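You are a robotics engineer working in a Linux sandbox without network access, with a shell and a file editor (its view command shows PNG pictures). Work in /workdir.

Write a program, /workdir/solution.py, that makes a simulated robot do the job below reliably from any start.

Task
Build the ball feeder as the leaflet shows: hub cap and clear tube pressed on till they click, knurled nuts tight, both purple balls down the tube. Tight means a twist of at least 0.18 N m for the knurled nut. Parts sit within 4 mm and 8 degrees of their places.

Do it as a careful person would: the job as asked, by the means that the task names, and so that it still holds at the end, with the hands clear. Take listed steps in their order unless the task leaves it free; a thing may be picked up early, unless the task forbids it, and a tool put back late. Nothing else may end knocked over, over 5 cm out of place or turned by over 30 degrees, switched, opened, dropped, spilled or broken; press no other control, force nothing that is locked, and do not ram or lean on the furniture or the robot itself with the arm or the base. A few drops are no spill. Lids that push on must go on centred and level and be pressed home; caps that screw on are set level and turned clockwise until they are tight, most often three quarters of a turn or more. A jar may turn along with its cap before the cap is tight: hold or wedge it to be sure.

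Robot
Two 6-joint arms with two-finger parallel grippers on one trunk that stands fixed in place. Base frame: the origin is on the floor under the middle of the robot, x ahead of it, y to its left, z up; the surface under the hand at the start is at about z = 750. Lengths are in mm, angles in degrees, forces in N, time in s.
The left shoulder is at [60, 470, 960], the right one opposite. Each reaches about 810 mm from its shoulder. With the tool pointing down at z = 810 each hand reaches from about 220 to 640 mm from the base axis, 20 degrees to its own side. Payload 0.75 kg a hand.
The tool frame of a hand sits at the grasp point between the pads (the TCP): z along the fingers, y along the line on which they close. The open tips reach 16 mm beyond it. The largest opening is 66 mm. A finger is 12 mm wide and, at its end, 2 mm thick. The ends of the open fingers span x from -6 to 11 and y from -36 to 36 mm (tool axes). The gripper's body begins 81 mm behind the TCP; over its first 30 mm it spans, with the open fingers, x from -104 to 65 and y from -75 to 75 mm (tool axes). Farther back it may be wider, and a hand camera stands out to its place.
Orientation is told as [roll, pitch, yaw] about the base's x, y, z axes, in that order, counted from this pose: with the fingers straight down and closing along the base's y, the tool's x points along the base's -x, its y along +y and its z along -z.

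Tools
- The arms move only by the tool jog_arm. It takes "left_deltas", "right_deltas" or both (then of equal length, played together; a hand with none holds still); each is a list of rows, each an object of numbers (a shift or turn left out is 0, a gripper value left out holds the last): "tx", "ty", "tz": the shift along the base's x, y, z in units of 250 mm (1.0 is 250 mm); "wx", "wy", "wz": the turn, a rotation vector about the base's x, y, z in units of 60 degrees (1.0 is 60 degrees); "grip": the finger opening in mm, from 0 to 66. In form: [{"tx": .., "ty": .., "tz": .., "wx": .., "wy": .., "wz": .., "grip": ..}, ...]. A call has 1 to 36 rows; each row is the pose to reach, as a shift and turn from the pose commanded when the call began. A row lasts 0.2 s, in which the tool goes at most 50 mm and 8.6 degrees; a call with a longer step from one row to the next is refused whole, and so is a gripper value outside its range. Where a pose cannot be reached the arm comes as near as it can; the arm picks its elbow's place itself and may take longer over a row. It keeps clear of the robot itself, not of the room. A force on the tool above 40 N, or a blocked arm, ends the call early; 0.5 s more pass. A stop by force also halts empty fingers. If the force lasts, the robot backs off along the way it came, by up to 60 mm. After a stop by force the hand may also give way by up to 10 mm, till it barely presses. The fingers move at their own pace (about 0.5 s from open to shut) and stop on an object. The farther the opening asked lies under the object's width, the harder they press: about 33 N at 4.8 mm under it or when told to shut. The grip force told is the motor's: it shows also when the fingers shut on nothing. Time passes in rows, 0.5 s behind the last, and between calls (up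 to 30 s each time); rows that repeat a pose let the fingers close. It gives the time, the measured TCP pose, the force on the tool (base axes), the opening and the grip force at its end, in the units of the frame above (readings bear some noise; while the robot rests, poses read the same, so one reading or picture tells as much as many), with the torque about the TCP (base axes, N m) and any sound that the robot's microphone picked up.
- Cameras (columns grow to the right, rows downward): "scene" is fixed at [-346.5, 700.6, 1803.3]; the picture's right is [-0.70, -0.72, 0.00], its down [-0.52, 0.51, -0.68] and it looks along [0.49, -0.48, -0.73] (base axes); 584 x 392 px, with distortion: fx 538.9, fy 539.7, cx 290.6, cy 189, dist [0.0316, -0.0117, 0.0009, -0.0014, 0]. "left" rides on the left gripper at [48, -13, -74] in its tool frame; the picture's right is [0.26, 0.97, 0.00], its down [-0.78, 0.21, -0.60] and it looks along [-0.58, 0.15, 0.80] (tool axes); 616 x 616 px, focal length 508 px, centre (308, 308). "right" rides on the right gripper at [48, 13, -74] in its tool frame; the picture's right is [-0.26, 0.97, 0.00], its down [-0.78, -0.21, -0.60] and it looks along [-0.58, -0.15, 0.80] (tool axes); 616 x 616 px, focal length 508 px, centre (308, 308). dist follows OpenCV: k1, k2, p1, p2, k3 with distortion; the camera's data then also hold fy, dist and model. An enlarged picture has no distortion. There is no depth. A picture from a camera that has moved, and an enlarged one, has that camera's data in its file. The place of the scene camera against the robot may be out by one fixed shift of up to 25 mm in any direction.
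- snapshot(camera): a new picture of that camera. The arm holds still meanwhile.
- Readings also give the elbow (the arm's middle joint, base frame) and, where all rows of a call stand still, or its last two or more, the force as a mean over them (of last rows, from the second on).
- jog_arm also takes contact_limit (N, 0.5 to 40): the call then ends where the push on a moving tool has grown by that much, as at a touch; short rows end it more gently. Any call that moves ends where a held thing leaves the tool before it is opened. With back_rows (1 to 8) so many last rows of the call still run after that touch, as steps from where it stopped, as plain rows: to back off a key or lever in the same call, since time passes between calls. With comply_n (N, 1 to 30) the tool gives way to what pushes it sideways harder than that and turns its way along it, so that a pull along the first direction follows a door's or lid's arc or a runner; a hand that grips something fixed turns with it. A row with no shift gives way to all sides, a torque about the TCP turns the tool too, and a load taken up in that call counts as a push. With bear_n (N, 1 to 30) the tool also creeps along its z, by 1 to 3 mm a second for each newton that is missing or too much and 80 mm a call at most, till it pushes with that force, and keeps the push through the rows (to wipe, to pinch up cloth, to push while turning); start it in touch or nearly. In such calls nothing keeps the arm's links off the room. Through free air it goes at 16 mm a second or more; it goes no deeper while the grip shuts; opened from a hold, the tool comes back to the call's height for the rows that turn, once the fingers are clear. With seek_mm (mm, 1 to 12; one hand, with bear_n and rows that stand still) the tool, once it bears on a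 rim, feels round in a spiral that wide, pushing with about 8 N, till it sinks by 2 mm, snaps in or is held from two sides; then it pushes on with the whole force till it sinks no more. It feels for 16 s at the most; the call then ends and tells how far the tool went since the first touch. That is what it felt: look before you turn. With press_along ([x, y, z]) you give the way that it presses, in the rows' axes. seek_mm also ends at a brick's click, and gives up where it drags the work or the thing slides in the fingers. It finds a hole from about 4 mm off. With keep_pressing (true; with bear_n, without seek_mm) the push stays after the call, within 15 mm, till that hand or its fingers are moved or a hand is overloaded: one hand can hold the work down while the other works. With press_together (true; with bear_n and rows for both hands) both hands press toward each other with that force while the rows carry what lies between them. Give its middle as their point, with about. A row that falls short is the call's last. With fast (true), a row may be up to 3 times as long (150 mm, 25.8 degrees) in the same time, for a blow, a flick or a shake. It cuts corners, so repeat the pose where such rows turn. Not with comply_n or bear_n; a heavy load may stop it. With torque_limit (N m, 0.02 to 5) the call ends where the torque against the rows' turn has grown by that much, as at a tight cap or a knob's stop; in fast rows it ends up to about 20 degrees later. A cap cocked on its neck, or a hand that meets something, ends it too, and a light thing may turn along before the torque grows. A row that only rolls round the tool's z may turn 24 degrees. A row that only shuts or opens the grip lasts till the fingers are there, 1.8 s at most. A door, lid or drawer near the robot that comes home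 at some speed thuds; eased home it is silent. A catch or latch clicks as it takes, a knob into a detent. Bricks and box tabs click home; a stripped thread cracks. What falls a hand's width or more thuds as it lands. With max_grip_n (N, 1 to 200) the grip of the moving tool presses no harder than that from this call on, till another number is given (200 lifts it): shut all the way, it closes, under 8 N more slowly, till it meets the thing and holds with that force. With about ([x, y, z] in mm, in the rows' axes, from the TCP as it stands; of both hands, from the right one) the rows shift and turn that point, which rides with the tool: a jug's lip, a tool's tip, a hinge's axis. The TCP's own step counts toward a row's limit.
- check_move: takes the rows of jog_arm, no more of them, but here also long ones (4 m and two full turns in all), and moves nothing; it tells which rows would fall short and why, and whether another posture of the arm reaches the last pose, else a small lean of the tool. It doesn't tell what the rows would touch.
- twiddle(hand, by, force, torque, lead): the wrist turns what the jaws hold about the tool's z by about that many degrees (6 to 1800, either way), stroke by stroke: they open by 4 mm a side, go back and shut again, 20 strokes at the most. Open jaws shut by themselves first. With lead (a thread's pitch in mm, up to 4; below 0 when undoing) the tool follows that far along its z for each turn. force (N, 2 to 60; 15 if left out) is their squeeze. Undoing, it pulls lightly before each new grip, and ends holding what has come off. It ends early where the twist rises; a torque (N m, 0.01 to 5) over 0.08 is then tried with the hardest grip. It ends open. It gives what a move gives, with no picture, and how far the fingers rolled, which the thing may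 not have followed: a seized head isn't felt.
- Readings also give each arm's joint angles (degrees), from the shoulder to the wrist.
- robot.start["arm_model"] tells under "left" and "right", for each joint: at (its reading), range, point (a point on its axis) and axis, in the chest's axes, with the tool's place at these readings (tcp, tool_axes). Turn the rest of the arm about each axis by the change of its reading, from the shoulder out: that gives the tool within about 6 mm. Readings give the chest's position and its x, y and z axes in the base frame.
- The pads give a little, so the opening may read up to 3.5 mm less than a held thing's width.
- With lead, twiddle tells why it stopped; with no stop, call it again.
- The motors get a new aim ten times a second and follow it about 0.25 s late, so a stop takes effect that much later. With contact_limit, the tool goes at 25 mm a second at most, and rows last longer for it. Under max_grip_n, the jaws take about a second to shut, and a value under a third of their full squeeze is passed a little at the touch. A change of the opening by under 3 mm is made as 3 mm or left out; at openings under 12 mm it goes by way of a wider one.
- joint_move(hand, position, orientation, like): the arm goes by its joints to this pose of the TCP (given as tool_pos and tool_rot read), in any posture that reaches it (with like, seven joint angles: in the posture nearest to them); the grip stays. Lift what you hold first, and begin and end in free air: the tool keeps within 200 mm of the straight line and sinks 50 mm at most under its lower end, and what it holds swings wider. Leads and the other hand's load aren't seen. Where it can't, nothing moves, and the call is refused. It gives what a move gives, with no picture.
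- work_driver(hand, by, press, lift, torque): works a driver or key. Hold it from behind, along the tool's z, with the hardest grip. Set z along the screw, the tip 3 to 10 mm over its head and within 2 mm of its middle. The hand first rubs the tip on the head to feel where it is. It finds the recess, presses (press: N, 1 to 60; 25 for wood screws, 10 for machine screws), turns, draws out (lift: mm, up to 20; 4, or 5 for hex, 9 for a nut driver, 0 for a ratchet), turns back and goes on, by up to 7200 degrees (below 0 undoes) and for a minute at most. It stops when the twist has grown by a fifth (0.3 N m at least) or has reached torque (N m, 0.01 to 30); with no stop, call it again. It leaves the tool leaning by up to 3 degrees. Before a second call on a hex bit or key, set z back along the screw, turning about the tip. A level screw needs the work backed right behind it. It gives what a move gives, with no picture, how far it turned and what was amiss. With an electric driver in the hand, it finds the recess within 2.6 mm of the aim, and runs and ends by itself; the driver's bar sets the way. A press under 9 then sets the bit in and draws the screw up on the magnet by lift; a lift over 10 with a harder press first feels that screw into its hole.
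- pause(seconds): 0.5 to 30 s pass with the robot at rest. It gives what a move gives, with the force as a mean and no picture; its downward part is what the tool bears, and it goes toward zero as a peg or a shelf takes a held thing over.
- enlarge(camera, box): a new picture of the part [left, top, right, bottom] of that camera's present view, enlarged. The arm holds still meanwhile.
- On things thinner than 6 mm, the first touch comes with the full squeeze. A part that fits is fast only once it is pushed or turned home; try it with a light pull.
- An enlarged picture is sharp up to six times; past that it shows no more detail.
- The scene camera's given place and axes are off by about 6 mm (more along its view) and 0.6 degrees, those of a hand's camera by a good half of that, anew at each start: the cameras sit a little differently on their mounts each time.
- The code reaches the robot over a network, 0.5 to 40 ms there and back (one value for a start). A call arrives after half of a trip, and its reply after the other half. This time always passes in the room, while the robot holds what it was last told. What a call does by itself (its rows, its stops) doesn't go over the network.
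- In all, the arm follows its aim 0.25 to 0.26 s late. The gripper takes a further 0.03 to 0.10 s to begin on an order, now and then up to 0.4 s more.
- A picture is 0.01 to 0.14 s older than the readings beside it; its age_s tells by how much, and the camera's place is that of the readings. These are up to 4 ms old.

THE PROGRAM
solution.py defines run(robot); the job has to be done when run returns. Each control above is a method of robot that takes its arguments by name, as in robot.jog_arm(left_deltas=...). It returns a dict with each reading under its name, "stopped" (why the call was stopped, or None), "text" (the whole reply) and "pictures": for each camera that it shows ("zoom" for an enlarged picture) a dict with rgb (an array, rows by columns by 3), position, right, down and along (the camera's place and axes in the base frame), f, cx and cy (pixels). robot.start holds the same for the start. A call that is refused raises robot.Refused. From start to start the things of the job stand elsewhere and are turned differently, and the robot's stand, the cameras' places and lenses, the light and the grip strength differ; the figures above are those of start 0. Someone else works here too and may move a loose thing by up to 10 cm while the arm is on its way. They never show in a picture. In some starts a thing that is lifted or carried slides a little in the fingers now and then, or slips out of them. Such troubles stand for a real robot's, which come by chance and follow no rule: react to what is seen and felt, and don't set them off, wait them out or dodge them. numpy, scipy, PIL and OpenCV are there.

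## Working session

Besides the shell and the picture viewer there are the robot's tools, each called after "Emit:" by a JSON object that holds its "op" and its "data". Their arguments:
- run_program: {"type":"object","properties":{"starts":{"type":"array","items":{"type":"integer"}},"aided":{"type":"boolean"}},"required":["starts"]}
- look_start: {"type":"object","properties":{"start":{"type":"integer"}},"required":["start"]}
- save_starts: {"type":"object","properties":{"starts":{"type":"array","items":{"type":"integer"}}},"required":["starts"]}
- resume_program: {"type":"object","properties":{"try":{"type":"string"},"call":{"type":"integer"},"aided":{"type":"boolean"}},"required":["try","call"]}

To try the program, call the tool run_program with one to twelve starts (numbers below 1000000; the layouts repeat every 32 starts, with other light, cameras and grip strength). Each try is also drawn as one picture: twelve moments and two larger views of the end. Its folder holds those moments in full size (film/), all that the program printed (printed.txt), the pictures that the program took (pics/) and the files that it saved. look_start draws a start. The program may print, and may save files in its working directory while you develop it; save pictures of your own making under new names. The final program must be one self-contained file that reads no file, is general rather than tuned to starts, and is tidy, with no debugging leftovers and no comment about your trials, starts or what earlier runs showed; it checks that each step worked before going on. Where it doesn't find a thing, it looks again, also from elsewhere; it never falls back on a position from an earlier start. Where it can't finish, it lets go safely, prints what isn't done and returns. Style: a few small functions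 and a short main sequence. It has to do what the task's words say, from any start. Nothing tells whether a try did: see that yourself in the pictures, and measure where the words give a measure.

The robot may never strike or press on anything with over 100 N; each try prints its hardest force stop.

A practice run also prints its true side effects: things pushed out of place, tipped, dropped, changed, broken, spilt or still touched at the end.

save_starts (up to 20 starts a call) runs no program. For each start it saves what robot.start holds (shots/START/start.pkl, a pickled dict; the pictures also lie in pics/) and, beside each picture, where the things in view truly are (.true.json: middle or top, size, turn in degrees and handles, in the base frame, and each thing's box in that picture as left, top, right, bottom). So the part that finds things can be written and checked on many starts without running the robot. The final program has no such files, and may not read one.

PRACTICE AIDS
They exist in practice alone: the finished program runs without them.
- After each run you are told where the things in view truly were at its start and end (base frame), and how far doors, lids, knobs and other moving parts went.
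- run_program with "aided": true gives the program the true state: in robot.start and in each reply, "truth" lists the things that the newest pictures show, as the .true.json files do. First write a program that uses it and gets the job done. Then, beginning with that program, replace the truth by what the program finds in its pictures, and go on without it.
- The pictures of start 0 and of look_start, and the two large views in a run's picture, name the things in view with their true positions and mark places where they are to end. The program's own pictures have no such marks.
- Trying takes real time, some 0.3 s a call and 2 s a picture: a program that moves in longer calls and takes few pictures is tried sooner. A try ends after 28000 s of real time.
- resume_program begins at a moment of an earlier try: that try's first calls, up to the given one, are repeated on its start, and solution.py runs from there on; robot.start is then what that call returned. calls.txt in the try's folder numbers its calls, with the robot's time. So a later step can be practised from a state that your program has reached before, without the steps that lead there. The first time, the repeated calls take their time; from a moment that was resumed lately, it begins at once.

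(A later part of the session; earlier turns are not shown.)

```bash
cd /workdir; cat src/d_arm.py src/e_bench.py
```

```text
# ---------------------------------------------------------------- the arms

UPPER_ARM, UPPER_BEND, FOREARM, HAND_LENGTH = 305.85, 11.228, 300, 200
JOINT_LOW = np.array([-150, -60, 33, -110, 14, -168])
JOINT_HIGH = np.array([150, 67, 165, 110, 120, 168])
JOINT_SLACK = np.array([.12, .55, .35, .1, .2, .1])
SLACK_GROWTH = np.array([0, .007, .002, 0, 0, 0])  # for each degree that the upper arm leans out
JOINT_STIFFNESS = np.array([150, 330, 300, 60, 100, 25])  # N m per radian
ROW_KEYS = ("tx", "ty", "tz", "wx", "wy", "wz")
ROW_UNITS = np.array([250, 250, 250, 60, 60, 60])
OPEN = 66
DECK_FRONT, DECK_TOP = 123, -127
# How far joint zeros, the camera's mount and the shoulder's place may be off.
CALIBRATION_DOUBT = np.r_[[3] * 6, [.15] * 3, [.2] * 3, 999, 999, 10, .3, .3, .3]


def forward(angles):
    """Tool poses in the shoulder's frame."""
    q = np.radians(angles)
    upper, fore = q[..., 1] + np.radians(UPPER_BEND), q[..., 1] + q[..., 2]
    out = UPPER_ARM * np.sin(upper) + FOREARM * np.sin(fore)
    wrist = [out * np.cos(q[..., 0]), out * np.sin(q[..., 0]),
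             UPPER_ARM * np.cos(upper) + FOREARM * np.cos(fore)]
    T = np.zeros(q.shape[:-1] + (4, 4)) + np.eye(4)
    T[..., :3, :3] = (Rotation.from_euler("ZY", np.stack([q[..., 0], fore], -1))
                      * Rotation.from_euler("ZYZ", q[..., 3:])).as_matrix()
    T[..., :3, 3] = np.stack(wrist, -1) + HAND_LENGTH * T[..., :3, 2]
    return T


def backward(T):
    """Joint angles for tool poses in the shoulder's frame; out of reach, the arm is stretched."""
    x, y, z = np.moveaxis(T[..., :3, 3] - HAND_LENGTH * T[..., :3, 2], -1, 0)
    span = (x * x + y * y + z * z - UPPER_ARM ** 2 - FOREARM ** 2) / (2 * UPPER_ARM * FOREARM)
    elbow, swing = np.arccos(np.clip(span, -1, .985)), np.arctan2(y, x)
    upper = np.arctan2(np.hypot(x, y), z) - np.arctan2(FOREARM * np.sin(elbow),
                                                       UPPER_ARM + FOREARM * np.cos(elbow))
    c, s, cf, sf = np.cos(swing), np.sin(swing), np.cos(upper + elbow), np.sin(upper + elbow)
    axes = np.array([[c * cf, s * cf, -sf], [-s, c, 0 * c], [c * sf, s * sf, cf]])
    Q = np.moveaxis(axes, (0, 1), (-2, -1)) @ T[..., :3, :3]
    angles = [swing, upper, elbow, np.arctan2(Q[..., 1, 2], Q[..., 0, 2]),
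              np.arccos(np.clip(Q[..., 2, 2], -1, 1)), np.arctan2(Q[..., 2, 1], -Q[..., 2, 0])]
    return np.degrees(np.stack(angles, -1)) + (0, -UPPER_BEND, UPPER_BEND, 0, 0, 0)


def deck_room(T):
    """How far the hand is from the robot's own deck, for tool poses in the shoulder's frame."""
    points = T[..., ::2, :3] @ HAND_POINTS.T + T[..., ::2, 3:]
    return np.maximum(points[..., 0, :] - DECK_FRONT, points[..., 1, :] - DECK_TOP).min(-1)


def between(corners, step=.5):
    """A dense path of joint angles through the corners."""
    legs = [np.linspace(a, b, int(np.abs(b - a).max() / step) + 2) for a, b in zip(corners, corners[1:])]
    return np.vstack(legs)


class Arm:
    """One arm: its readings, its calibration against the bench, and its moves."""

    def __init__(self, robot, side):
        self.robot, self.side, self.sign = robot, side, 1 if side == "left" else -1
        self.shoulder = np.array([60, 470 * self.sign, 960])
        self.slack, self.held, self.fixes, self.mat_tone = np.zeros(6), None, [], None
        self.clicked = False
        self.read(robot.start)
        self.aimed = self.angles
        given = View(robot.start["pictures"][side]).given
        self.mount = inv(pose(self.shoulder) @ forward(self.angles)) @ given
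        self.expected = np.r_[np.zeros(12), self.shoulder - (470, -40, 757), 0, 0, 0]
        self.calibration = self.expected.copy()

    def read(self, reply):
        T = pose(np.array(reply[self.side + "_tool_pos"]) - self.shoulder)
        T[:3, :3] = Rotation.from_euler("xyz", reply[self.side + "_tool_rot"], degrees=True).as_matrix()
        self.angles, self.reply = backward(T @ FINGERS_DOWN), reply
        self.clicked |= "snap" in str(reply.get("heard"))
        self.gap = reply[self.side + "_finger_gap"]
        self.force = np.array(reply[self.side + "_contact_force"])
        self.torque = np.array(reply[self.side + "_ft_torque"])
        return reply

    def tool(self, angles=None, calibration=None):
        """Where the tool truly is at these joint readings."""
        x = self.calibration if calibration is None else calibration
        return pose(x[12:15], x[15:]) @ forward((self.angles if angles is None else angles) + x[:6])

    def camera(self, angles, calibration=None):
        x = self.calibration if calibration is None else calibration
        return self.tool(angles, x) @ pose(x[6:9], x[9:12]) @ self.mount

    def joints(self, T):
        x = self.calibration
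        return backward(inv(pose(x[12:15], x[15:])) @ T) - x[:6]

    def room(self, angles):
        """The room to the deck, both as the robot reckons it and as it truly is."""
        return np.minimum(deck_room(forward(angles)), deck_room(forward(angles + self.calibration[:6])))

    def strain(self, angles):
        """A cost that grows toward the joints' limits and the deck, and is infinite beyond them."""
        room = np.minimum(angles - JOINT_LOW, JOINT_HIGH - angles) / (20, 6, 14, 70, 20, 30)
        room = np.concatenate([room, (self.room(angles)[..., None] - 4) / 20], -1)
        return np.where((room > 0).all(-1), (np.maximum(0, 1 - room) ** 2).sum(-1), np.inf)

    def add_fix(self, angles, T, information):
        """Takes in a measured pose of the camera."""
        spread = inv(information + np.eye(6) * 1e-3) + np.diag(np.repeat([.15, .03], 3) ** 2)
        self.fixes.append((angles, T, np.linalg.cholesky(inv(spread)).T))
        self.recalibrate(angles)

    def recalibrate(self, angles):
        """Fits the calibration to all fixes, most closely to those near these joint angles."""
        readings, poses, weights = map(np.array, zip(*self.fixes))
        near = np.exp(-(norm(readings - angles, axis=1) / 25) ** 2)
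        weights = weights * (.3 + .7 * near)[:, None, None]

        def misfit(x):
            errors = weights @ offset(self.camera(readings, x), poses)[..., None]
            return np.r_[errors.ravel(), (x - self.expected) / CALIBRATION_DOUBT]

        self.calibration = least_squares(misfit, self.calibration, loss="soft_l1", f_scale=1.5).x

    def learn_mount(self, views):
        """Finds the open fingers in the views, which tells where the tool is for the camera."""
        tips = Shape([finger(side, np.add(FINGER_TIP, (0, self.gap / 2, 0))) for side in (-1, 1)])
        keep = tips.edges[:, 2] > -15
        tips.edges, tips.is_hole = tips.edges[keep], tips.is_hole[keep]
        for view in views:
            view.T, view.fingers = self.mount, []
        shifts = patch(9, .75, np.arange(-18, 18.1, 1.5)) @ self.mount[:3, :3].T
        scores = sum(view.contrast(tips, np.eye(4), "grey", shifts, band=1)[0] for view in views)
        T, met = fit(views, tips, pose(shifts[scores.argmax()]), [2, 2, 2, .3, .3, .3],
                     (1.2, .8, .6, .4, .4))
        if met > .7:
            self.expected[6:12] = offset(inv(T), np.eye(4))
            self.calibration[6:12] = self.expected[6:12]
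            self.recalibrate(self.angles)
        return met > .7

    def picture(self, box=None):
        """A new view, posed as the calibration has it."""
        if box is None:
            picture = self.robot.snapshot(camera=self.side)["pictures"][self.side]
        else:
            picture = self.robot.enlarge(camera=self.side, box=box)["pictures"]["zoom"]
        view = View(picture, self.mat_tone)
        self.mat_tone = view.mat_tone
        view.angles = self.angles = backward(pose(-self.shoulder) @ view.given @ inv(self.mount))
        self.place(view)
        return view

    def place(self, view):
        view.T = self.camera(view.angles)
        tool = inv(view.T) @ self.tool(view.angles)
        view.fingers = [(FINGERS[k], tool @ pose((0, k * self.gap / 2, 0))) for k in (-1, 1)]
        if self.held:
            view.fingers.append((self.held.kind.shape, tool @ self.held.hold))

    def send(self, steps, grip=None, **options):
        """One call of the arm: steps are shifts and turns from the pose commanded last."""
        rows = [dict(zip(ROW_KEYS, (step / ROW_UNITS).tolist())) for step in steps]
        if grip is not None:
            rows[0]["grip"] = float(np.clip(grip, 0, OPEN))
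        try:
            reply = self.read(self.robot.jog_arm(**{self.side + "_deltas": rows}, **options))
        except self.robot.Refused as refusal:
            raise Trouble("a move was refused: %s" % refusal)
        if reply["stopped"] or "out of reach" in reply["text"]:
            self.aimed, self.slack = self.angles, np.zeros(6)
            why = reply["stopped"] or "out of reach"
            raise (Resisted if "torque grew" in why else Trouble)("the %s arm: %s" % (self.side, why))

    def origin(self, trust):
        """Where a move starts: with full trust at the readings, with none where the last was aimed."""
        return self.aimed + trust * (self.angles - self.aimed)

    def follow(self, path, pace=40., trust=1., leads=0, **options):
        """Runs along a dense path of joint angles, leading each joint by its friction's slack."""
        path = np.vstack([self.origin(trust), path])
        aims, haste = [path[0] + self.slack], 3 if options.get("fast") else 1
        for before, after in zip(path, path[1:]):
            band = JOINT_SLACK + SLACK_GROWTH * max(after[1], 0)
            self.slack = np.clip(self.slack + 4 * (after - before), -band, band)
            aims.append(after + self.slack)
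        aims, self.aimed = np.array(aims), path[-1]
        aims[1:] += leads
        steps = offset(forward(aims[1:]), forward(aims[:-1]))
        spent = np.maximum(norm(steps[:, :3], axis=1) / pace, norm(steps[:, 3:], axis=1) / min(pace, 8))
        spent = np.r_[0, np.cumsum(spent / haste + 1e-9)]
        speeds = np.ones(int(spent[-1] + 1.9))
        speeds[[0, -1]] = .55
        marks = np.r_[0, np.cumsum(speeds), speeds.sum()] * spent[-1] / speeds.sum()
        poses = forward(np.array([np.interp(marks, spent, joint) for joint in aims.T]).T)
        for first in range(0, len(poses) - 1, 36):
            self.send(offset(poses[first + 1:first + 37], poses[first]), **options)

    def straight(self, *goals, pace=10., trust=1., **options):
        """Moves the tool along straight lines through the poses."""
        path, start = [], self.tool(self.origin(trust))
        for goal in goals:
            step = offset(goal, start)
            n = int(norm(step) / 2) + 2
            path += [moved(start, step * k / n) for k in range(1, n + 1)]
            start = goal
        self.follow(self.joints(np.array(path)), pace, trust, **options)

    def shift(self, step, pace=6.):
        """Moves the command on by the step, whatever holds the tool up."""
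        self.straight(moved(self.tool(self.aimed), step), pace=pace, trust=0)

    def nudge(self, step):
        """A small step of the command, with no lead."""
        self.aim_at(self.aimed + self.joints(moved(self.tool(), step)) - self.joints(self.tool()))

    def aim_at(self, angles, rows=1):
        poses = forward(np.linspace(self.aimed, angles, rows + 1))
        self.aimed = angles
        self.send(offset(poses[1:], poses[0]))

    def lead(self, angles, point, force):
        """How far the soft joints must be led on for the point to push with about this force."""
        local = carry(inv(self.tool(angles)), point)
        shifts = np.array([carry(T, local) - point for T in self.tool(angles + .01 * np.eye(6))])
        return np.degrees(shifts @ force / np.radians(.01) / 1000 / JOINT_STIFFNESS)

    def push(self, point, force):
        self.aim_at(self.aimed + self.lead(self.angles, point, force), 3)

    def relax(self):
        """Takes the command back to where the tool is, so that it presses on nothing."""
        self.aimed, self.slack = self.aimed + self.slack, np.zeros(6)
        self.aim_at(self.angles, 3)

    def grip(self, opening, rows=1, **options):
        self.send(np.zeros((rows, 6)), opening, **options)


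# ---------------------------------------------------------------- the bench

SIGHT_LINE = unit(np.array([-.38, 0, .95]))
# For the left arm (mirrored for the right): the point looked at, its distance, yaw and tilt.
BASE_VIEWS = [((-20, 0, 20), 290, -70, -10), ((-30, 20, 20), 290, 5, 10)]
MAT_VIEWS = [((-150, 40, 0), 330, -50, -18), ((-20, 190, 0), 330, -10, 0),
             ((-165, 170, 0), 330, -40, -22), ((-150, 320, 0), 330, 30, -15),
             ((-30, 360, 0), 330, -20, -10)]


class Part:
    """One part of the kit, and its seat on the part that takes it (its host; None is the base).

    The entry is how far above its seat the part first meets something. T is its pose if that is
    known, the hold its pose in the hand, and the leads are places where to look for it.
    """

    def __init__(self, name, host, seat, entry):
        self.name, self.kind, self.host, self.seat, self.entry = name, KINDS[name], host, seat, entry
        self.T, self.hold, self.mounted, self.leads = None, None, False, []

    @property
    def middle(self):
        return carry(self.T, self.kind.shape.middle)


def kit():
    """The parts in the leaflet's order."""
    servo = Part("servo", None, pose((0, 10, 18), (0, 0, -90)), 25.5)
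    bridge = Part("bridge", None, pose((32, 0, 56), (0, 0, 90)), 43)
    tube = Part("tube", bridge, pose((0, 0, 28)), 7)
    return [servo, Part("chute", None, pose((-22, -37.1, 18), (0, 0, -90)), 3),
            Part("shelf", None, pose((32, 0, 51), (0, 0, 90)), 48),
            Part("wheel", servo, pose((10, 0, 39)), 37), Part("cap", servo, pose((10, 0, 69)), 7),
            bridge, *[Part("nut", None, pose((*post, 90)), 9) for post in POSTS],
            tube, *[Part("ball", tube, pose((0, 0, 51.5)), 0) for _ in range(2)]]


def shift_base(views, T, step, others, riders):
    """Shifts and turns the base by a few such steps, to where its outline suits the wood's colour."""
    shifts, options = patch(3 * step, step * .75), []
    for angle in np.arange(-3, 4) * step * .6:
        U = T @ spin(angle)
        hiding = others + [(shape, U @ V) for shape, V in riders]
        sums = [view.contrast(SLAB, U, "wood", shifts, hiding, step) for view in views]
        worth = sum(total for total, _ in sums) / (sum(count for _, count in sums) + 50)
        worth -= .01 * (norm(shifts, axis=1) + abs(angle)) / step
        options.append((worth.max(), pose(shifts[worth.argmax()]) @ U))
    return max(options, key=lambda option: option[0])[1]


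class Bench:
    """What is known of the work place, and looking and moving about in it."""

    def __init__(self, robot):
        self.robot, self.arms = robot, [Arm(robot, "left"), Arm(robot, "right")]
        self.base, self.parts = np.eye(4), kit()

    def things(self, but=()):
        """The shape and pose of all that stands on the bench."""
        return [(BASE, self.base), (FITTINGS, np.eye(4))] + [
            (p.kind.shape, p.T) for p in self.parts if p.T is not None and p not in but]

    def seat(self, part):
        return (part.host.T if part.host else self.base) @ part.seat

    def clearance(self, points, but=(), reach=30.):
        """How near the points come to the bench or to anything on it."""
        on_mat = ((points[:, :2] > MAT[0] - 2) & (points[:, :2] < MAT[1] + 2)).all(1)
        reach = min(reach, (points[:, 2] - np.where(on_mat, 0, TABLE_LEVEL)).min())
        low, high = points.min(0), points.max(0)
        for shape, T in self.things(but):
            middle = carry(T, shape.middle)
            if norm(middle - np.clip(middle, low, high)) < shape.radius + reach:
                reach = shape.distance(carry(inv(T), points), reach)
        return reach

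    def load(self, arm):
        """Points on the hand and on what it holds, in the tool frame."""
        points = [PALM_SKIN, hand_skin(arm.gap)[::4]]
        if arm.held:
            points.append(carry(arm.held.hold, arm.held.kind.skin))
        return np.vstack(points)

    def travel(self, arm, goal, grip=OPEN):
        """Goes to the joint angles in an arc that is high enough, with the other arm out of the way."""
        for other in self.arms:
            if other is not arm:
                self.park(other)
        self.arc(arm, goal, None if arm.held else grip)

    def arc(self, arm, goal, grip=None):
        load, ends, options = self.load(arm), np.array([arm.angles, goal]), []
        heights = arm.tool(ends)[:, 2, 3]
        levers = np.radians(norm(forward(ends)[:, :2, 3], axis=1))
        for level in (0, 70, 100, 130, 170, 210, 250, 300):
            tops = ends - np.outer(np.maximum(level - heights, 0) / levers, np.eye(6)[1])
            path = between(tops, 2.5)
            gaps = [self.clearance(carry(T, load)) for T in arm.tool(path)] + [7 * arm.room(path).min()]
            options.append((min(gaps), -level, tops))
            if min(gaps) > 25:
                break
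        tops = max(options, key=lambda option: option[:2])[2]
        arm.follow(between([ends[0], *tops, ends[1]]), grip=grip)

    def park(self, arm):
        goal = np.array([-8 * arm.sign, 5, 85, 0, 90, 0])
        if np.abs(arm.angles - goal).max() > 5:
            self.arc(arm, goal)

    def aim(self, arm, point, distance, yaw, tilt, lowest=0):
        """Joint angles from which the camera sees the point well, turned about as wished."""
        wishes = [(abs(a) / 30 + abs(b - tilt) / 10, hand_pose(yaw + a, b))
                  for a in range(-180, 180, 15) for b in np.r_[tilt, -40:51:10]]
        costs, poses = map(np.array, zip(*wishes))
        poses[:, :3, 3] = point - poses[:, :3, :3] @ (arm.mount[:3, 3] * (1, 0, 1) + distance * SIGHT_LINE)
        angles, load = arm.joints(poses), self.load(arm)
        costs = costs + arm.strain(angles) + np.where(poses[:, 2, 3] < lowest, np.inf, 0)
        for i in np.argsort(costs)[:np.isfinite(costs).sum()]:
            if self.clearance(carry(poses[i], load)) > 22:
                return angles[i]
        return None

    def look(self, arm, box=None):
        """Takes a picture and lets its grid lines refine the arm's calibration."""
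        view = arm.picture(box)
        fix = fix_camera(view, view.grid_lines(), view.T, (2, .5))
        say("   look", fix and offset(fix[0], view.T))
        if fix:
            arm.add_fix(view.angles, *fix)
            arm.place(view)
        return view

    def anchor(self, arm, view, reach):
        """Fixes a camera that is far off: the grid gives all but whole steps, the base gives those."""
        lines = view.grid_lines()
        fix = len(lines[0]) > 400 and fix_camera(view, lines, rough_camera(view, lines), (10, 2))
        if not fix:
            return False
        steps, scores = np.arange(-reach, reach + 1, GRID), []
        shifts = [pose((x, y, 0)) for x in steps for y in steps]
        for shift in shifts:
            view.T = shift @ fix[0]
            total, count = view.contrast(SLAB, np.eye(4), "wood", np.zeros((1, 3)), band=4)
            scores.append(total[0] / (count + 150))
        best = np.argsort(scores)[::-1]
        if scores[best[0]] < .35 or scores[best[0]] < 1.15 * scores[best[1]]:
            return False
        arm.add_fix(view.angles, shifts[best[0]] @ fix[0], fix[1])
        return True

    def calibrate(self, arm):
        """Finds the base from high up, then views it from several sides."""
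        views = []
        for x, y, yaw in ((300, 130, -20), (340, 40, -30), (270, 200, -15), (380, 120, -40), (300, 0, 0)):
            T = pose((x, y * arm.sign, 1060) - arm.shoulder) @ hand_pose(yaw * arm.sign)
            self.travel(arm, backward(T))
            views.append(arm.picture())
            if self.anchor(arm, views[-1], 220):
                break
        else:
            raise Trouble("the feeder's base was not found")
        for point, distance, yaw, tilt in BASE_VIEWS:
            point = np.multiply(point, (1, arm.sign, 1))
            self.travel(arm, self.aim(arm, point, distance, yaw * arm.sign, tilt, 150))
            views.append(arm.picture())
            self.anchor(arm, views[-1], 40)
        views += self.sweep(arm)
        if not arm.learn_mount(views[:4]) and not arm.learn_mount(views[4:]):
            raise Trouble("the %s camera does not show its fingers" % arm.side)
        for view in views:
            arm.place(view)
        return views

    def sweep(self, arm, turn=0):
        """Views of this arm's half of the mat."""
        views = []
        for point, distance, yaw, tilt in MAT_VIEWS:
            point = np.multiply(point, (1, arm.sign, 1))
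            goal = self.aim(arm, point, distance, (yaw + turn) * arm.sign, tilt, 150)
            if goal is not None:
                self.travel(arm, goal)
                views.append(self.look(arm))
        return views

    def nearest_arm(self, point):
        return min(self.arms, key=lambda arm: norm(arm.calibration[12:14] - point[:2]))

    def view_round(self, arm, point, distance, turns, tilt=0):
        """Views of the point from several sides."""
        x, y = point[:2] - arm.calibration[12:14]
        views = []
        for turn in turns:
            goal = self.aim(arm, point, distance, np.degrees(np.arctan2(y, x)) + turn, tilt, 70)
            if goal is not None:
                self.travel(arm, goal)
                views.append(self.look(arm))
        return views

    def follow_base(self, views, searches=((), (3, 1.5), (8, 4, 2), (12, 12, 8, 4, 2), (32, 20, 12, 8, 4, 2))):
        """Fits the base, which may have slid, with all that is mounted on it. Gives the share that fits."""
        mounted = [part for part in self.parts if part.mounted and part.T is not None]
        riders = [(part.kind.shape, inv(self.base) @ part.T) for part in mounted if part.name != "tube"]
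        others, results = self.things(mounted)[1:], []
        for steps in searches:
            T = self.base
            for step in steps:
                T = shift_base(views, T, step, others, riders)
            results.append(fit(views, BASE, T, (3, 3, .01, .01, .01, 2), (4, 3, 2, 1.5, 1, .7, .5), others,
                               riders=riders))
            say("   base", offset(results[-1][0], self.base)[[0, 1, 5]], "at", offset(results[-1][0], np.eye(4))[[0, 1, 5]], "met %.2f" % results[-1][1])
            if results[-1][1] > .7:
                break
        return max(results, key=lambda result: result[1])

    def find_base(self, arm):
        """Looks at the work from two sides, or from more if the base is not clear. Gives the views."""
        for distance, turns in ((270, (30, -35)), (350, (-60, 0, 55))):
            views = self.view_round(arm, carry(self.base, (0, 0, 30)), distance, turns)
            T, met = self.follow_base(views)
            if met > .55:
                self.move_base(T)
                return views
        raise Trouble("the feeder's base was not found")

    def move_base(self, T):
        for part in self.parts:
            if part.mounted and part.T is not None:
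                part.T = T @ inv(self.base) @ part.T
        self.base = T
```

```bash
cd /workdir; cat src/f_plan.py src/g_handle.py
```

```text
# ---------------------------------------------------------------- choosing grips

APPROACH = 70
HAND_CORNERS = np.vstack([PALM_SKIN[ConvexHull(PALM_SKIN).vertices], FINGER_TIP])
PUT_DOWN_COST = 4


def reach_costs(arm, tools, lift):
    """How awkward the tool poses are for the arm, with the way to them from behind and from above."""
    stages = (tools, tools @ pose((0, 0, -APPROACH)), above(tools, lift))
    tilt, roll = 180 - lean(tools), np.abs(tools[..., 2, 1])
    return np.max([arm.strain(arm.joints(T)) for T in stages], 0) + (tilt / 45) ** 2 + (roll / .15) ** 2


def finger_room(bench, part, T, tool, gap):
    """How much room the hand has round the part at the pose T."""
    palm = carry(tool, PALM_SKIN)
    return min(bench.clearance(carry(tool, hand_skin(gap)), [part], 8),
               bench.clearance(palm, [part], 24) / 3, part.kind.shape.distance(carry(inv(T), palm), 16) / 2)


def crowding(room):
    return 6 * (1 - min(room, 8) / 8) ** 2 if room > .8 else np.inf


class Station:
    """A place of a part, and for each arm, like pose and grip what it costs to hold the part there."""

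    def __init__(self, bench, part, T, lift=40, rest=False):
        self.bench, self.part, self.T, self.rest, self.checked = bench, part, T, rest, set()
        self.poses = T @ part.kind.symmetry
        self.tools = self.poses[:, None] @ part.kind.grips
        lowest = (self.tools[..., 2, :3] @ HAND_CORNERS.T).min(-1) + self.tools[..., 2, 3]
        usable = (np.abs(self.tools[..., 2, 1]) < .21) & (self.tools[..., 2, 2] < -.15)
        usable &= lowest > floor_under(T[:3, 3]) + .8
        self.costs = np.full((2,) + usable.shape, np.inf)
        if usable.any():
            for costs, arm in zip(self.costs, bench.arms):
                costs[usable] = reach_costs(arm, self.tools[usable], lift)

    def check(self, side, grip):
        """Adds the cost of crowding to the best like pose. True if it was added before."""
        like = self.costs[side, :, grip].argmin()
        if (like, grip) in self.checked:
            return True
        gap = self.part.kind.widths[grip] + 7
        room = finger_room(self.bench, self.part, self.T, self.tools[like, grip], gap)
        self.costs[:, like, grip] += crowding(room)
        self.checked.add((like, grip))
        return False


def rest_places(bench, part):
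    """Free places on the mat where the part can be put down to be gripped anew."""
    kind, others, places = part.kind, bench.things([part]), []
    obstacles = np.vstack([carry(T, shape.skin(15)) for shape, T in others[:1] + others[2:]]
                          + [FITTINGS.skin(25)])[:, :2]
    middle = (bench.arms[0].calibration[13] + bench.arms[1].calibration[13]) / 2
    spots = np.array([(x, y) for x in range(-150, 41, 10) for y in range(-300, 301, 10)], float)
    room = norm(spots[:, None] - obstacles, axis=2).min(1)
    worth = np.minimum(room, kind.shape.radius + 40) - .1 * np.abs(spots[:, 1] - middle)
    for _ in range(10):
        spot = spots[worth.argmax()]
        worth[norm(spots - spot, axis=1) < 45] = -np.inf
        for posture in kind.stands:
            for yaw in range(0, 360 // len(kind.symmetry) if posture[2, 2] > .99 else 360, 20):
                T = resting(kind.shape, spin(yaw) @ posture, spot)
                points = carry(T, kind.skin)
                if floor_under(points + (-8, 0, 0)).min() == 0 and bench.clearance(
                        points + (0, 0, 12), [part], 12) > 11 and norm(
                        points[::5, None, :2] - obstacles, axis=2).min() > 12:
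                    places.append(T)
    return places


def cheapest_route(stations):
    """The cost and the carries (from, to, arm, grip) that bring a part from the first to the last."""
    grip_costs = stations[0].part.kind.grip_costs
    costs = np.array([station.costs.min(1) for station in stations])
    while True:
        to_go, rounds = np.r_[np.full(len(stations) - 1, np.inf), 0], []
        for _ in range(4 if len(stations) > 2 else 1):
            arrive = costs + to_go[:, None, None]
            arrive[0] = np.inf
            total = (costs + arrive.min(0) + grip_costs).reshape(len(stations), -1)
            rounds.append((total.argmin(1), arrive.argmin(0)))
            to_go = np.r_[total.min(1)[:-1] + PUT_DOWN_COST, 0]
        if not np.isfinite(to_go[0]):
            return np.inf, []
        route, here = [], 0
        for choices, targets in rounds[::-1]:
            side, grip = divmod(choices[here], len(grip_costs))
            route.append((here, targets[side, grip], side, grip))
            here = targets[side, grip]
            if here == len(stations) - 1:
                break
        fresh = [k for a, b, side, grip in route for k in (a, b) if not stations[k].check(side, grip)]
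        if not fresh:
            return to_go[0] - PUT_DOWN_COST, [(stations[a], stations[b], *way) for a, b, *way in route]
        for k in fresh:
            costs[k] = stations[k].costs.min(1)


def levelled(kind, T):
    """The like pose of a round part whose y axis is level."""
    if kind.name == "ball":
        return pose(carry(T, kind.shape.middle) - kind.shape.middle)
    return T @ spin(np.degrees(np.arctan2(T[2, 1], T[2, 0]))) if kind.round else T


def plan(bench, part):
    """The next carry: the arm, the part's pose, the grip, and a place to rest it or None for its seat."""
    here = Station(bench, part, levelled(part.kind, part.T))
    seat = Station(bench, part, bench.seat(part), part.entry + 30)
    cost, route = cheapest_route([here, seat])
    if cost > PUT_DOWN_COST + 3:
        rests = [Station(bench, part, T, rest=True) for T in rest_places(bench, part)]
        cost, route = cheapest_route([here, *rests, seat])
    if not route:
        raise Trouble("no way to carry the " + part.name)
    _, target, side, grip = route[0]
    say("plan", part.name, "cost %.1f" % cost, [(bench.arms[s].side, divmod(int(g), 72)[0], "tilts", [round(float(180 - lean(k.tools[k.costs[s, :, g].argmin(), g]))) for k in (a, b)], b.T[:3, 3].round()) for a, b, s, g in route])
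    return bench.arms[side], here.poses[here.costs[side, :, grip].argmin()], grip, target.T if target.rest else None


# ---------------------------------------------------------------- looking for parts, picking and placing

FINE = (2, 1.5, 1, .7, .5, .4)


def nearest_like(kind, T, wish):
    """The like pose of T that is turned most as the wish is."""
    likes = T @ kind.symmetry
    T = likes[(likes[:, :3, :3] * wish[:3, :3]).sum((1, 2)).argmax()]
    return T @ spin(offset(inv(T) @ wish, np.eye(4))[5]) if kind.round else T


def search(bench, views, parts):
    """Gives those of the parts a pose that the views show. Returns the places of weaker finds."""
    kind = parts[0].kind
    finds = Search(views, kind, bench.things(parts)).finds()
    say("search", kind.name, *["%.2f %s %.0f |" % (s, T[:3, 3].round(1), lean(T)) for s, T in finds[:4]])
    sure = [T for score, T in finds if score > FOUND][:len(parts)]
    for part, T in zip(parts, sorted(sure, key=lambda T: -T[1, 3])):
        part.T = T
    return [carry(T, kind.shape.middle) for score, T in finds[len(sure):] if score > SUSPECT][:2]


def survey(bench, views):
    """Seeks all loose parts whose place is not known in these views."""
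    for kind in KINDS.values():
        missing = [part for part in bench.parts if part.kind is kind and part.T is None and not part.mounted]
        suspects = search(bench, views, missing) if missing else []
        for part in missing:
            part.leads = suspects[:]


def locate(bench, part):
    """Measures a loose part from near by. If it is not there, looks all over the bench from new sides."""
    for turn in (0, -50, 45, None):
        for _ in range(5):
            if part.T is None and not part.leads:
                break
            spot = part.leads.pop(0) if part.T is None else part.middle
            views = bench.view_round(bench.nearest_arm(spot), spot, 200 + part.kind.shape.radius, (-40, 35))
            part.T = None
            search(bench, views, [part])
            if part.T is not None and norm(part.middle - spot) < 30:
                return
        if turn is not None:
            survey(bench, [view for arm in bench.arms for view in bench.sweep(arm, turn)])
    raise Trouble("the %s was not found" % part.name)


def track(bench, part, views):
    """Refines the pose of a loose part. Trouble if it is not where it was."""
    score, T = refine(views, part.kind, part.T, bench.things([part]), (2, 2, .3, .5, .5, 3))
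    say("   track %.2f" % score, offset(T, part.T))
    if score < .8 * FOUND or norm(offset(T, part.T)[:3]) > 6:
        raise Trouble("the %s is not where it was" % part.name)
    part.T = T


def opening(bench, part, tool, width):
    """The widest opening of the fingers that leaves them room round the part."""
    gaps = [min(width + margin, OPEN) for margin in (20, 15, 11, 8)]
    return max(gaps, key=lambda gap: min(finger_room(bench, part, part.T, tool, gap), (gap - width) / 2.5))


def line_up(arm, goal, points, tolerance, tries):
    """Nudges the tool till the points that ride with it are over their places, and low enough."""
    for _ in range(tries):
        errors = carry(goal, points) - carry(arm.tool(), points)
        say("   line_up %.2f" % norm(errors[:, :2], axis=1).max(), errors.mean(0), offset(goal, arm.tool())[3:])
        if norm(errors[:, :2], axis=1).max() < tolerance and errors[:, 2].mean() > -2:
            break
        step = offset(goal, arm.tool())
        step[2] = min(.7 * step[2], 0)
        arm.nudge(.8 * step)


def pick(bench, arm, part, grip):
    """Grips the part and lifts it."""
    hold, width = inv(part.kind.grips[grip]), part.kind.widths[grip]

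    def tool(back=0):
        return part.T @ inv(hold) @ pose((0, 0, -back))

    bench.travel(arm, arm.joints(tool(APPROACH)))
    views = [bench.look(arm)]
    track(bench, part, views)
    arm.straight(tool(30), pace=14)
    views.append(bench.look(arm))
    track(bench, part, views)
    gap = opening(bench, part, tool(), width)
    arm.straight(tool(14), grip=gap)
    arm.straight(above(tool(), 1), pace=6)
    line_up(arm, tool(), [PAD], 1.2, 5)
    before = inv(arm.tool()) @ part.T
    arm.grip(0, 2)
    say("   closed", arm.gap, arm.reply[arm.side + "_grasp_force"], "moved", offset(before @ inv(part.T) @ arm.tool(), np.eye(4)))
    if not width - 4.5 < arm.gap < width + 2:
        arm.grip(gap)
        arm.straight(tool(APPROACH))
        raise Trouble("the grip missed the " + part.name)
    part.hold = part.grasp = squared(moved(before, offset(inv(arm.tool()) @ part.T, before) / 2), hold)
    arm.held, part.T, part.width, part.leads = part, None, arm.gap, [part.middle]
    arm.straight(above(arm.tool(), max(45, part.entry + 10)))


def squared(hold, wish):
    """The hold once the fingers have centred the part and turned it square to their pads."""
    step = offset(hold @ inv(wish) @ pose(PAD), pose(PAD)) * (1, 0, 1, 0, 1, 0)
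    return moved(pose(PAD), step) @ pose(-PAD) @ wish


def check_hold(arm, view):
    """Measures how the part lies in the fingers, where it may have slid."""
    part, view = arm.held, copy(view)
    view.T, view.fingers = inv(arm.tool(view.angles)) @ view.T, view.fingers[:2]
    score, part.hold = polish([view], part.kind, part.grasp, (), (.6, .15, .6, .2, 1.5, .2), FINE, PAD)
    say("   hold %.2f" % score, offset(part.hold @ inv(part.grasp) @ pose(PAD), pose(PAD)), "gap", arm.gap)
    shifts, guesses = patch(10.5, 1.5)[:, [0, 2, 1]], []
    for pitch in range(-32, 33, 4) if part.name != "ball" else [0]:
        T = pose(PAD, (0, pitch, 0)) @ pose(-PAD) @ part.grasp
        worth = agreement([view], part.kind, T, (), shifts, 1.5) - .002 * (norm(shifts, axis=1) + abs(pitch) / 2)
        guesses.append((worth.max(), pose(shifts[worth.argmax()]) @ T))
    for _, guess in sorted(guesses, key=lambda guess: -guess[0])[:3]:
        other, T = polish([view], part.kind, guess, (), (2, .15, 2, .2, 4, .2), FINE, PAD)
        if other > max(score + .06, FOUND):
            say("   SLID %.2f" % other, offset(T @ inv(part.grasp) @ pose(PAD), pose(PAD)))
            score, part.hold, part.grasp = other, T, T


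def holding_costs(bench, arm, goal, lift):
    """For each like pose of the goal, what it costs to bring the part there as it is held."""
    part = arm.held
    likes = goal @ part.kind.symmetry
    tools = likes @ inv(part.hold)
    costs = np.where(tools[:, 2, 2] < 0, reach_costs(arm, tools, lift), np.inf)
    costs[costs > costs.min() + 6] = np.inf
    for i in np.flatnonzero(np.isfinite(costs)):
        costs[i] += crowding(max(1, finger_room(bench, part, likes[i], tools[i], arm.gap + 9)))
    return costs


def best_way(bench, arm, goal, lift):
    """The turn from the goal to the like pose that suits the hand best."""
    costs = holding_costs(bench, arm, goal, lift)
    if not np.isfinite(costs.min()):
        raise Trouble("the %s cannot be brought there as it is held" % arm.held.name)
    return arm.held.kind.symmetry[costs.argmin()]


def let_go(bench, arm):
    """Opens the fingers as far as there is room, and backs away."""
    arm.relax()
    part, tool = arm.held, arm.tool()
    part.T, arm.held = tool @ part.hold, None
    arm.grip(opening(bench, part, tool, arm.gap + 1.5), 2)
    arm.straight(tool @ pose((0, 0, -15)), above(tool @ pose((0, 0, -45)), 25))


def lower_to(arm, goal, force=6.):
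    """Lowers the tool to the goal, unless the force holds it up. Gives the height that is left."""
    for _ in range(12):
        height = arm.tool()[2, 3] - goal[2, 3]
        say("   lower", offset(arm.tool(), goal)[:3], "led %.1f" % (arm.tool()[2, 3] - arm.tool(arm.aimed)[2, 3]), arm.force)
        if height < .8 or arm.force[2] > force:
            break
        arm.shift(np.r_[0, 0, -np.clip(height + 2, 4, 20), 0, 0, 0])
    return arm.tool()[2, 3] - goal[2, 3]


def put_down(bench, arm, place):
    """Stands the part on the mat."""
    part = arm.held
    place = place @ best_way(bench, arm, place, 40)
    bench.travel(arm, arm.joints(above(place, 40) @ inv(part.hold)))
    check_hold(arm, bench.look(arm))
    arm.straight(above(place, 12) @ inv(part.hold))
    arm.aimed = arm.angles
    lower_to(arm, above(place, -.5) @ inv(part.hold))
    let_go(bench, arm)


def set_aside(bench, arm):
    """Puts what the hand holds down on the free place that it reaches best."""
    places = rest_places(bench, arm.held)
    if not places:
        raise Trouble("there is no room for the " + arm.held.name)
    put_down(bench, arm, min(places, key=lambda T: holding_costs(bench, arm, T, 40).min()))


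def fetch(bench, part):
    """Gets the part into a hand that can bring it to its seat, by way of rests on the mat if need be."""
    for _ in range(4):
        locate(bench, part)
        arm, part.T, grip, rest = plan(bench, part)
        pick(bench, arm, part, grip)
        if rest is None:
            return arm
        put_down(bench, arm, rest)
    raise Trouble("no grip brings the %s to its seat" % part.name)
```

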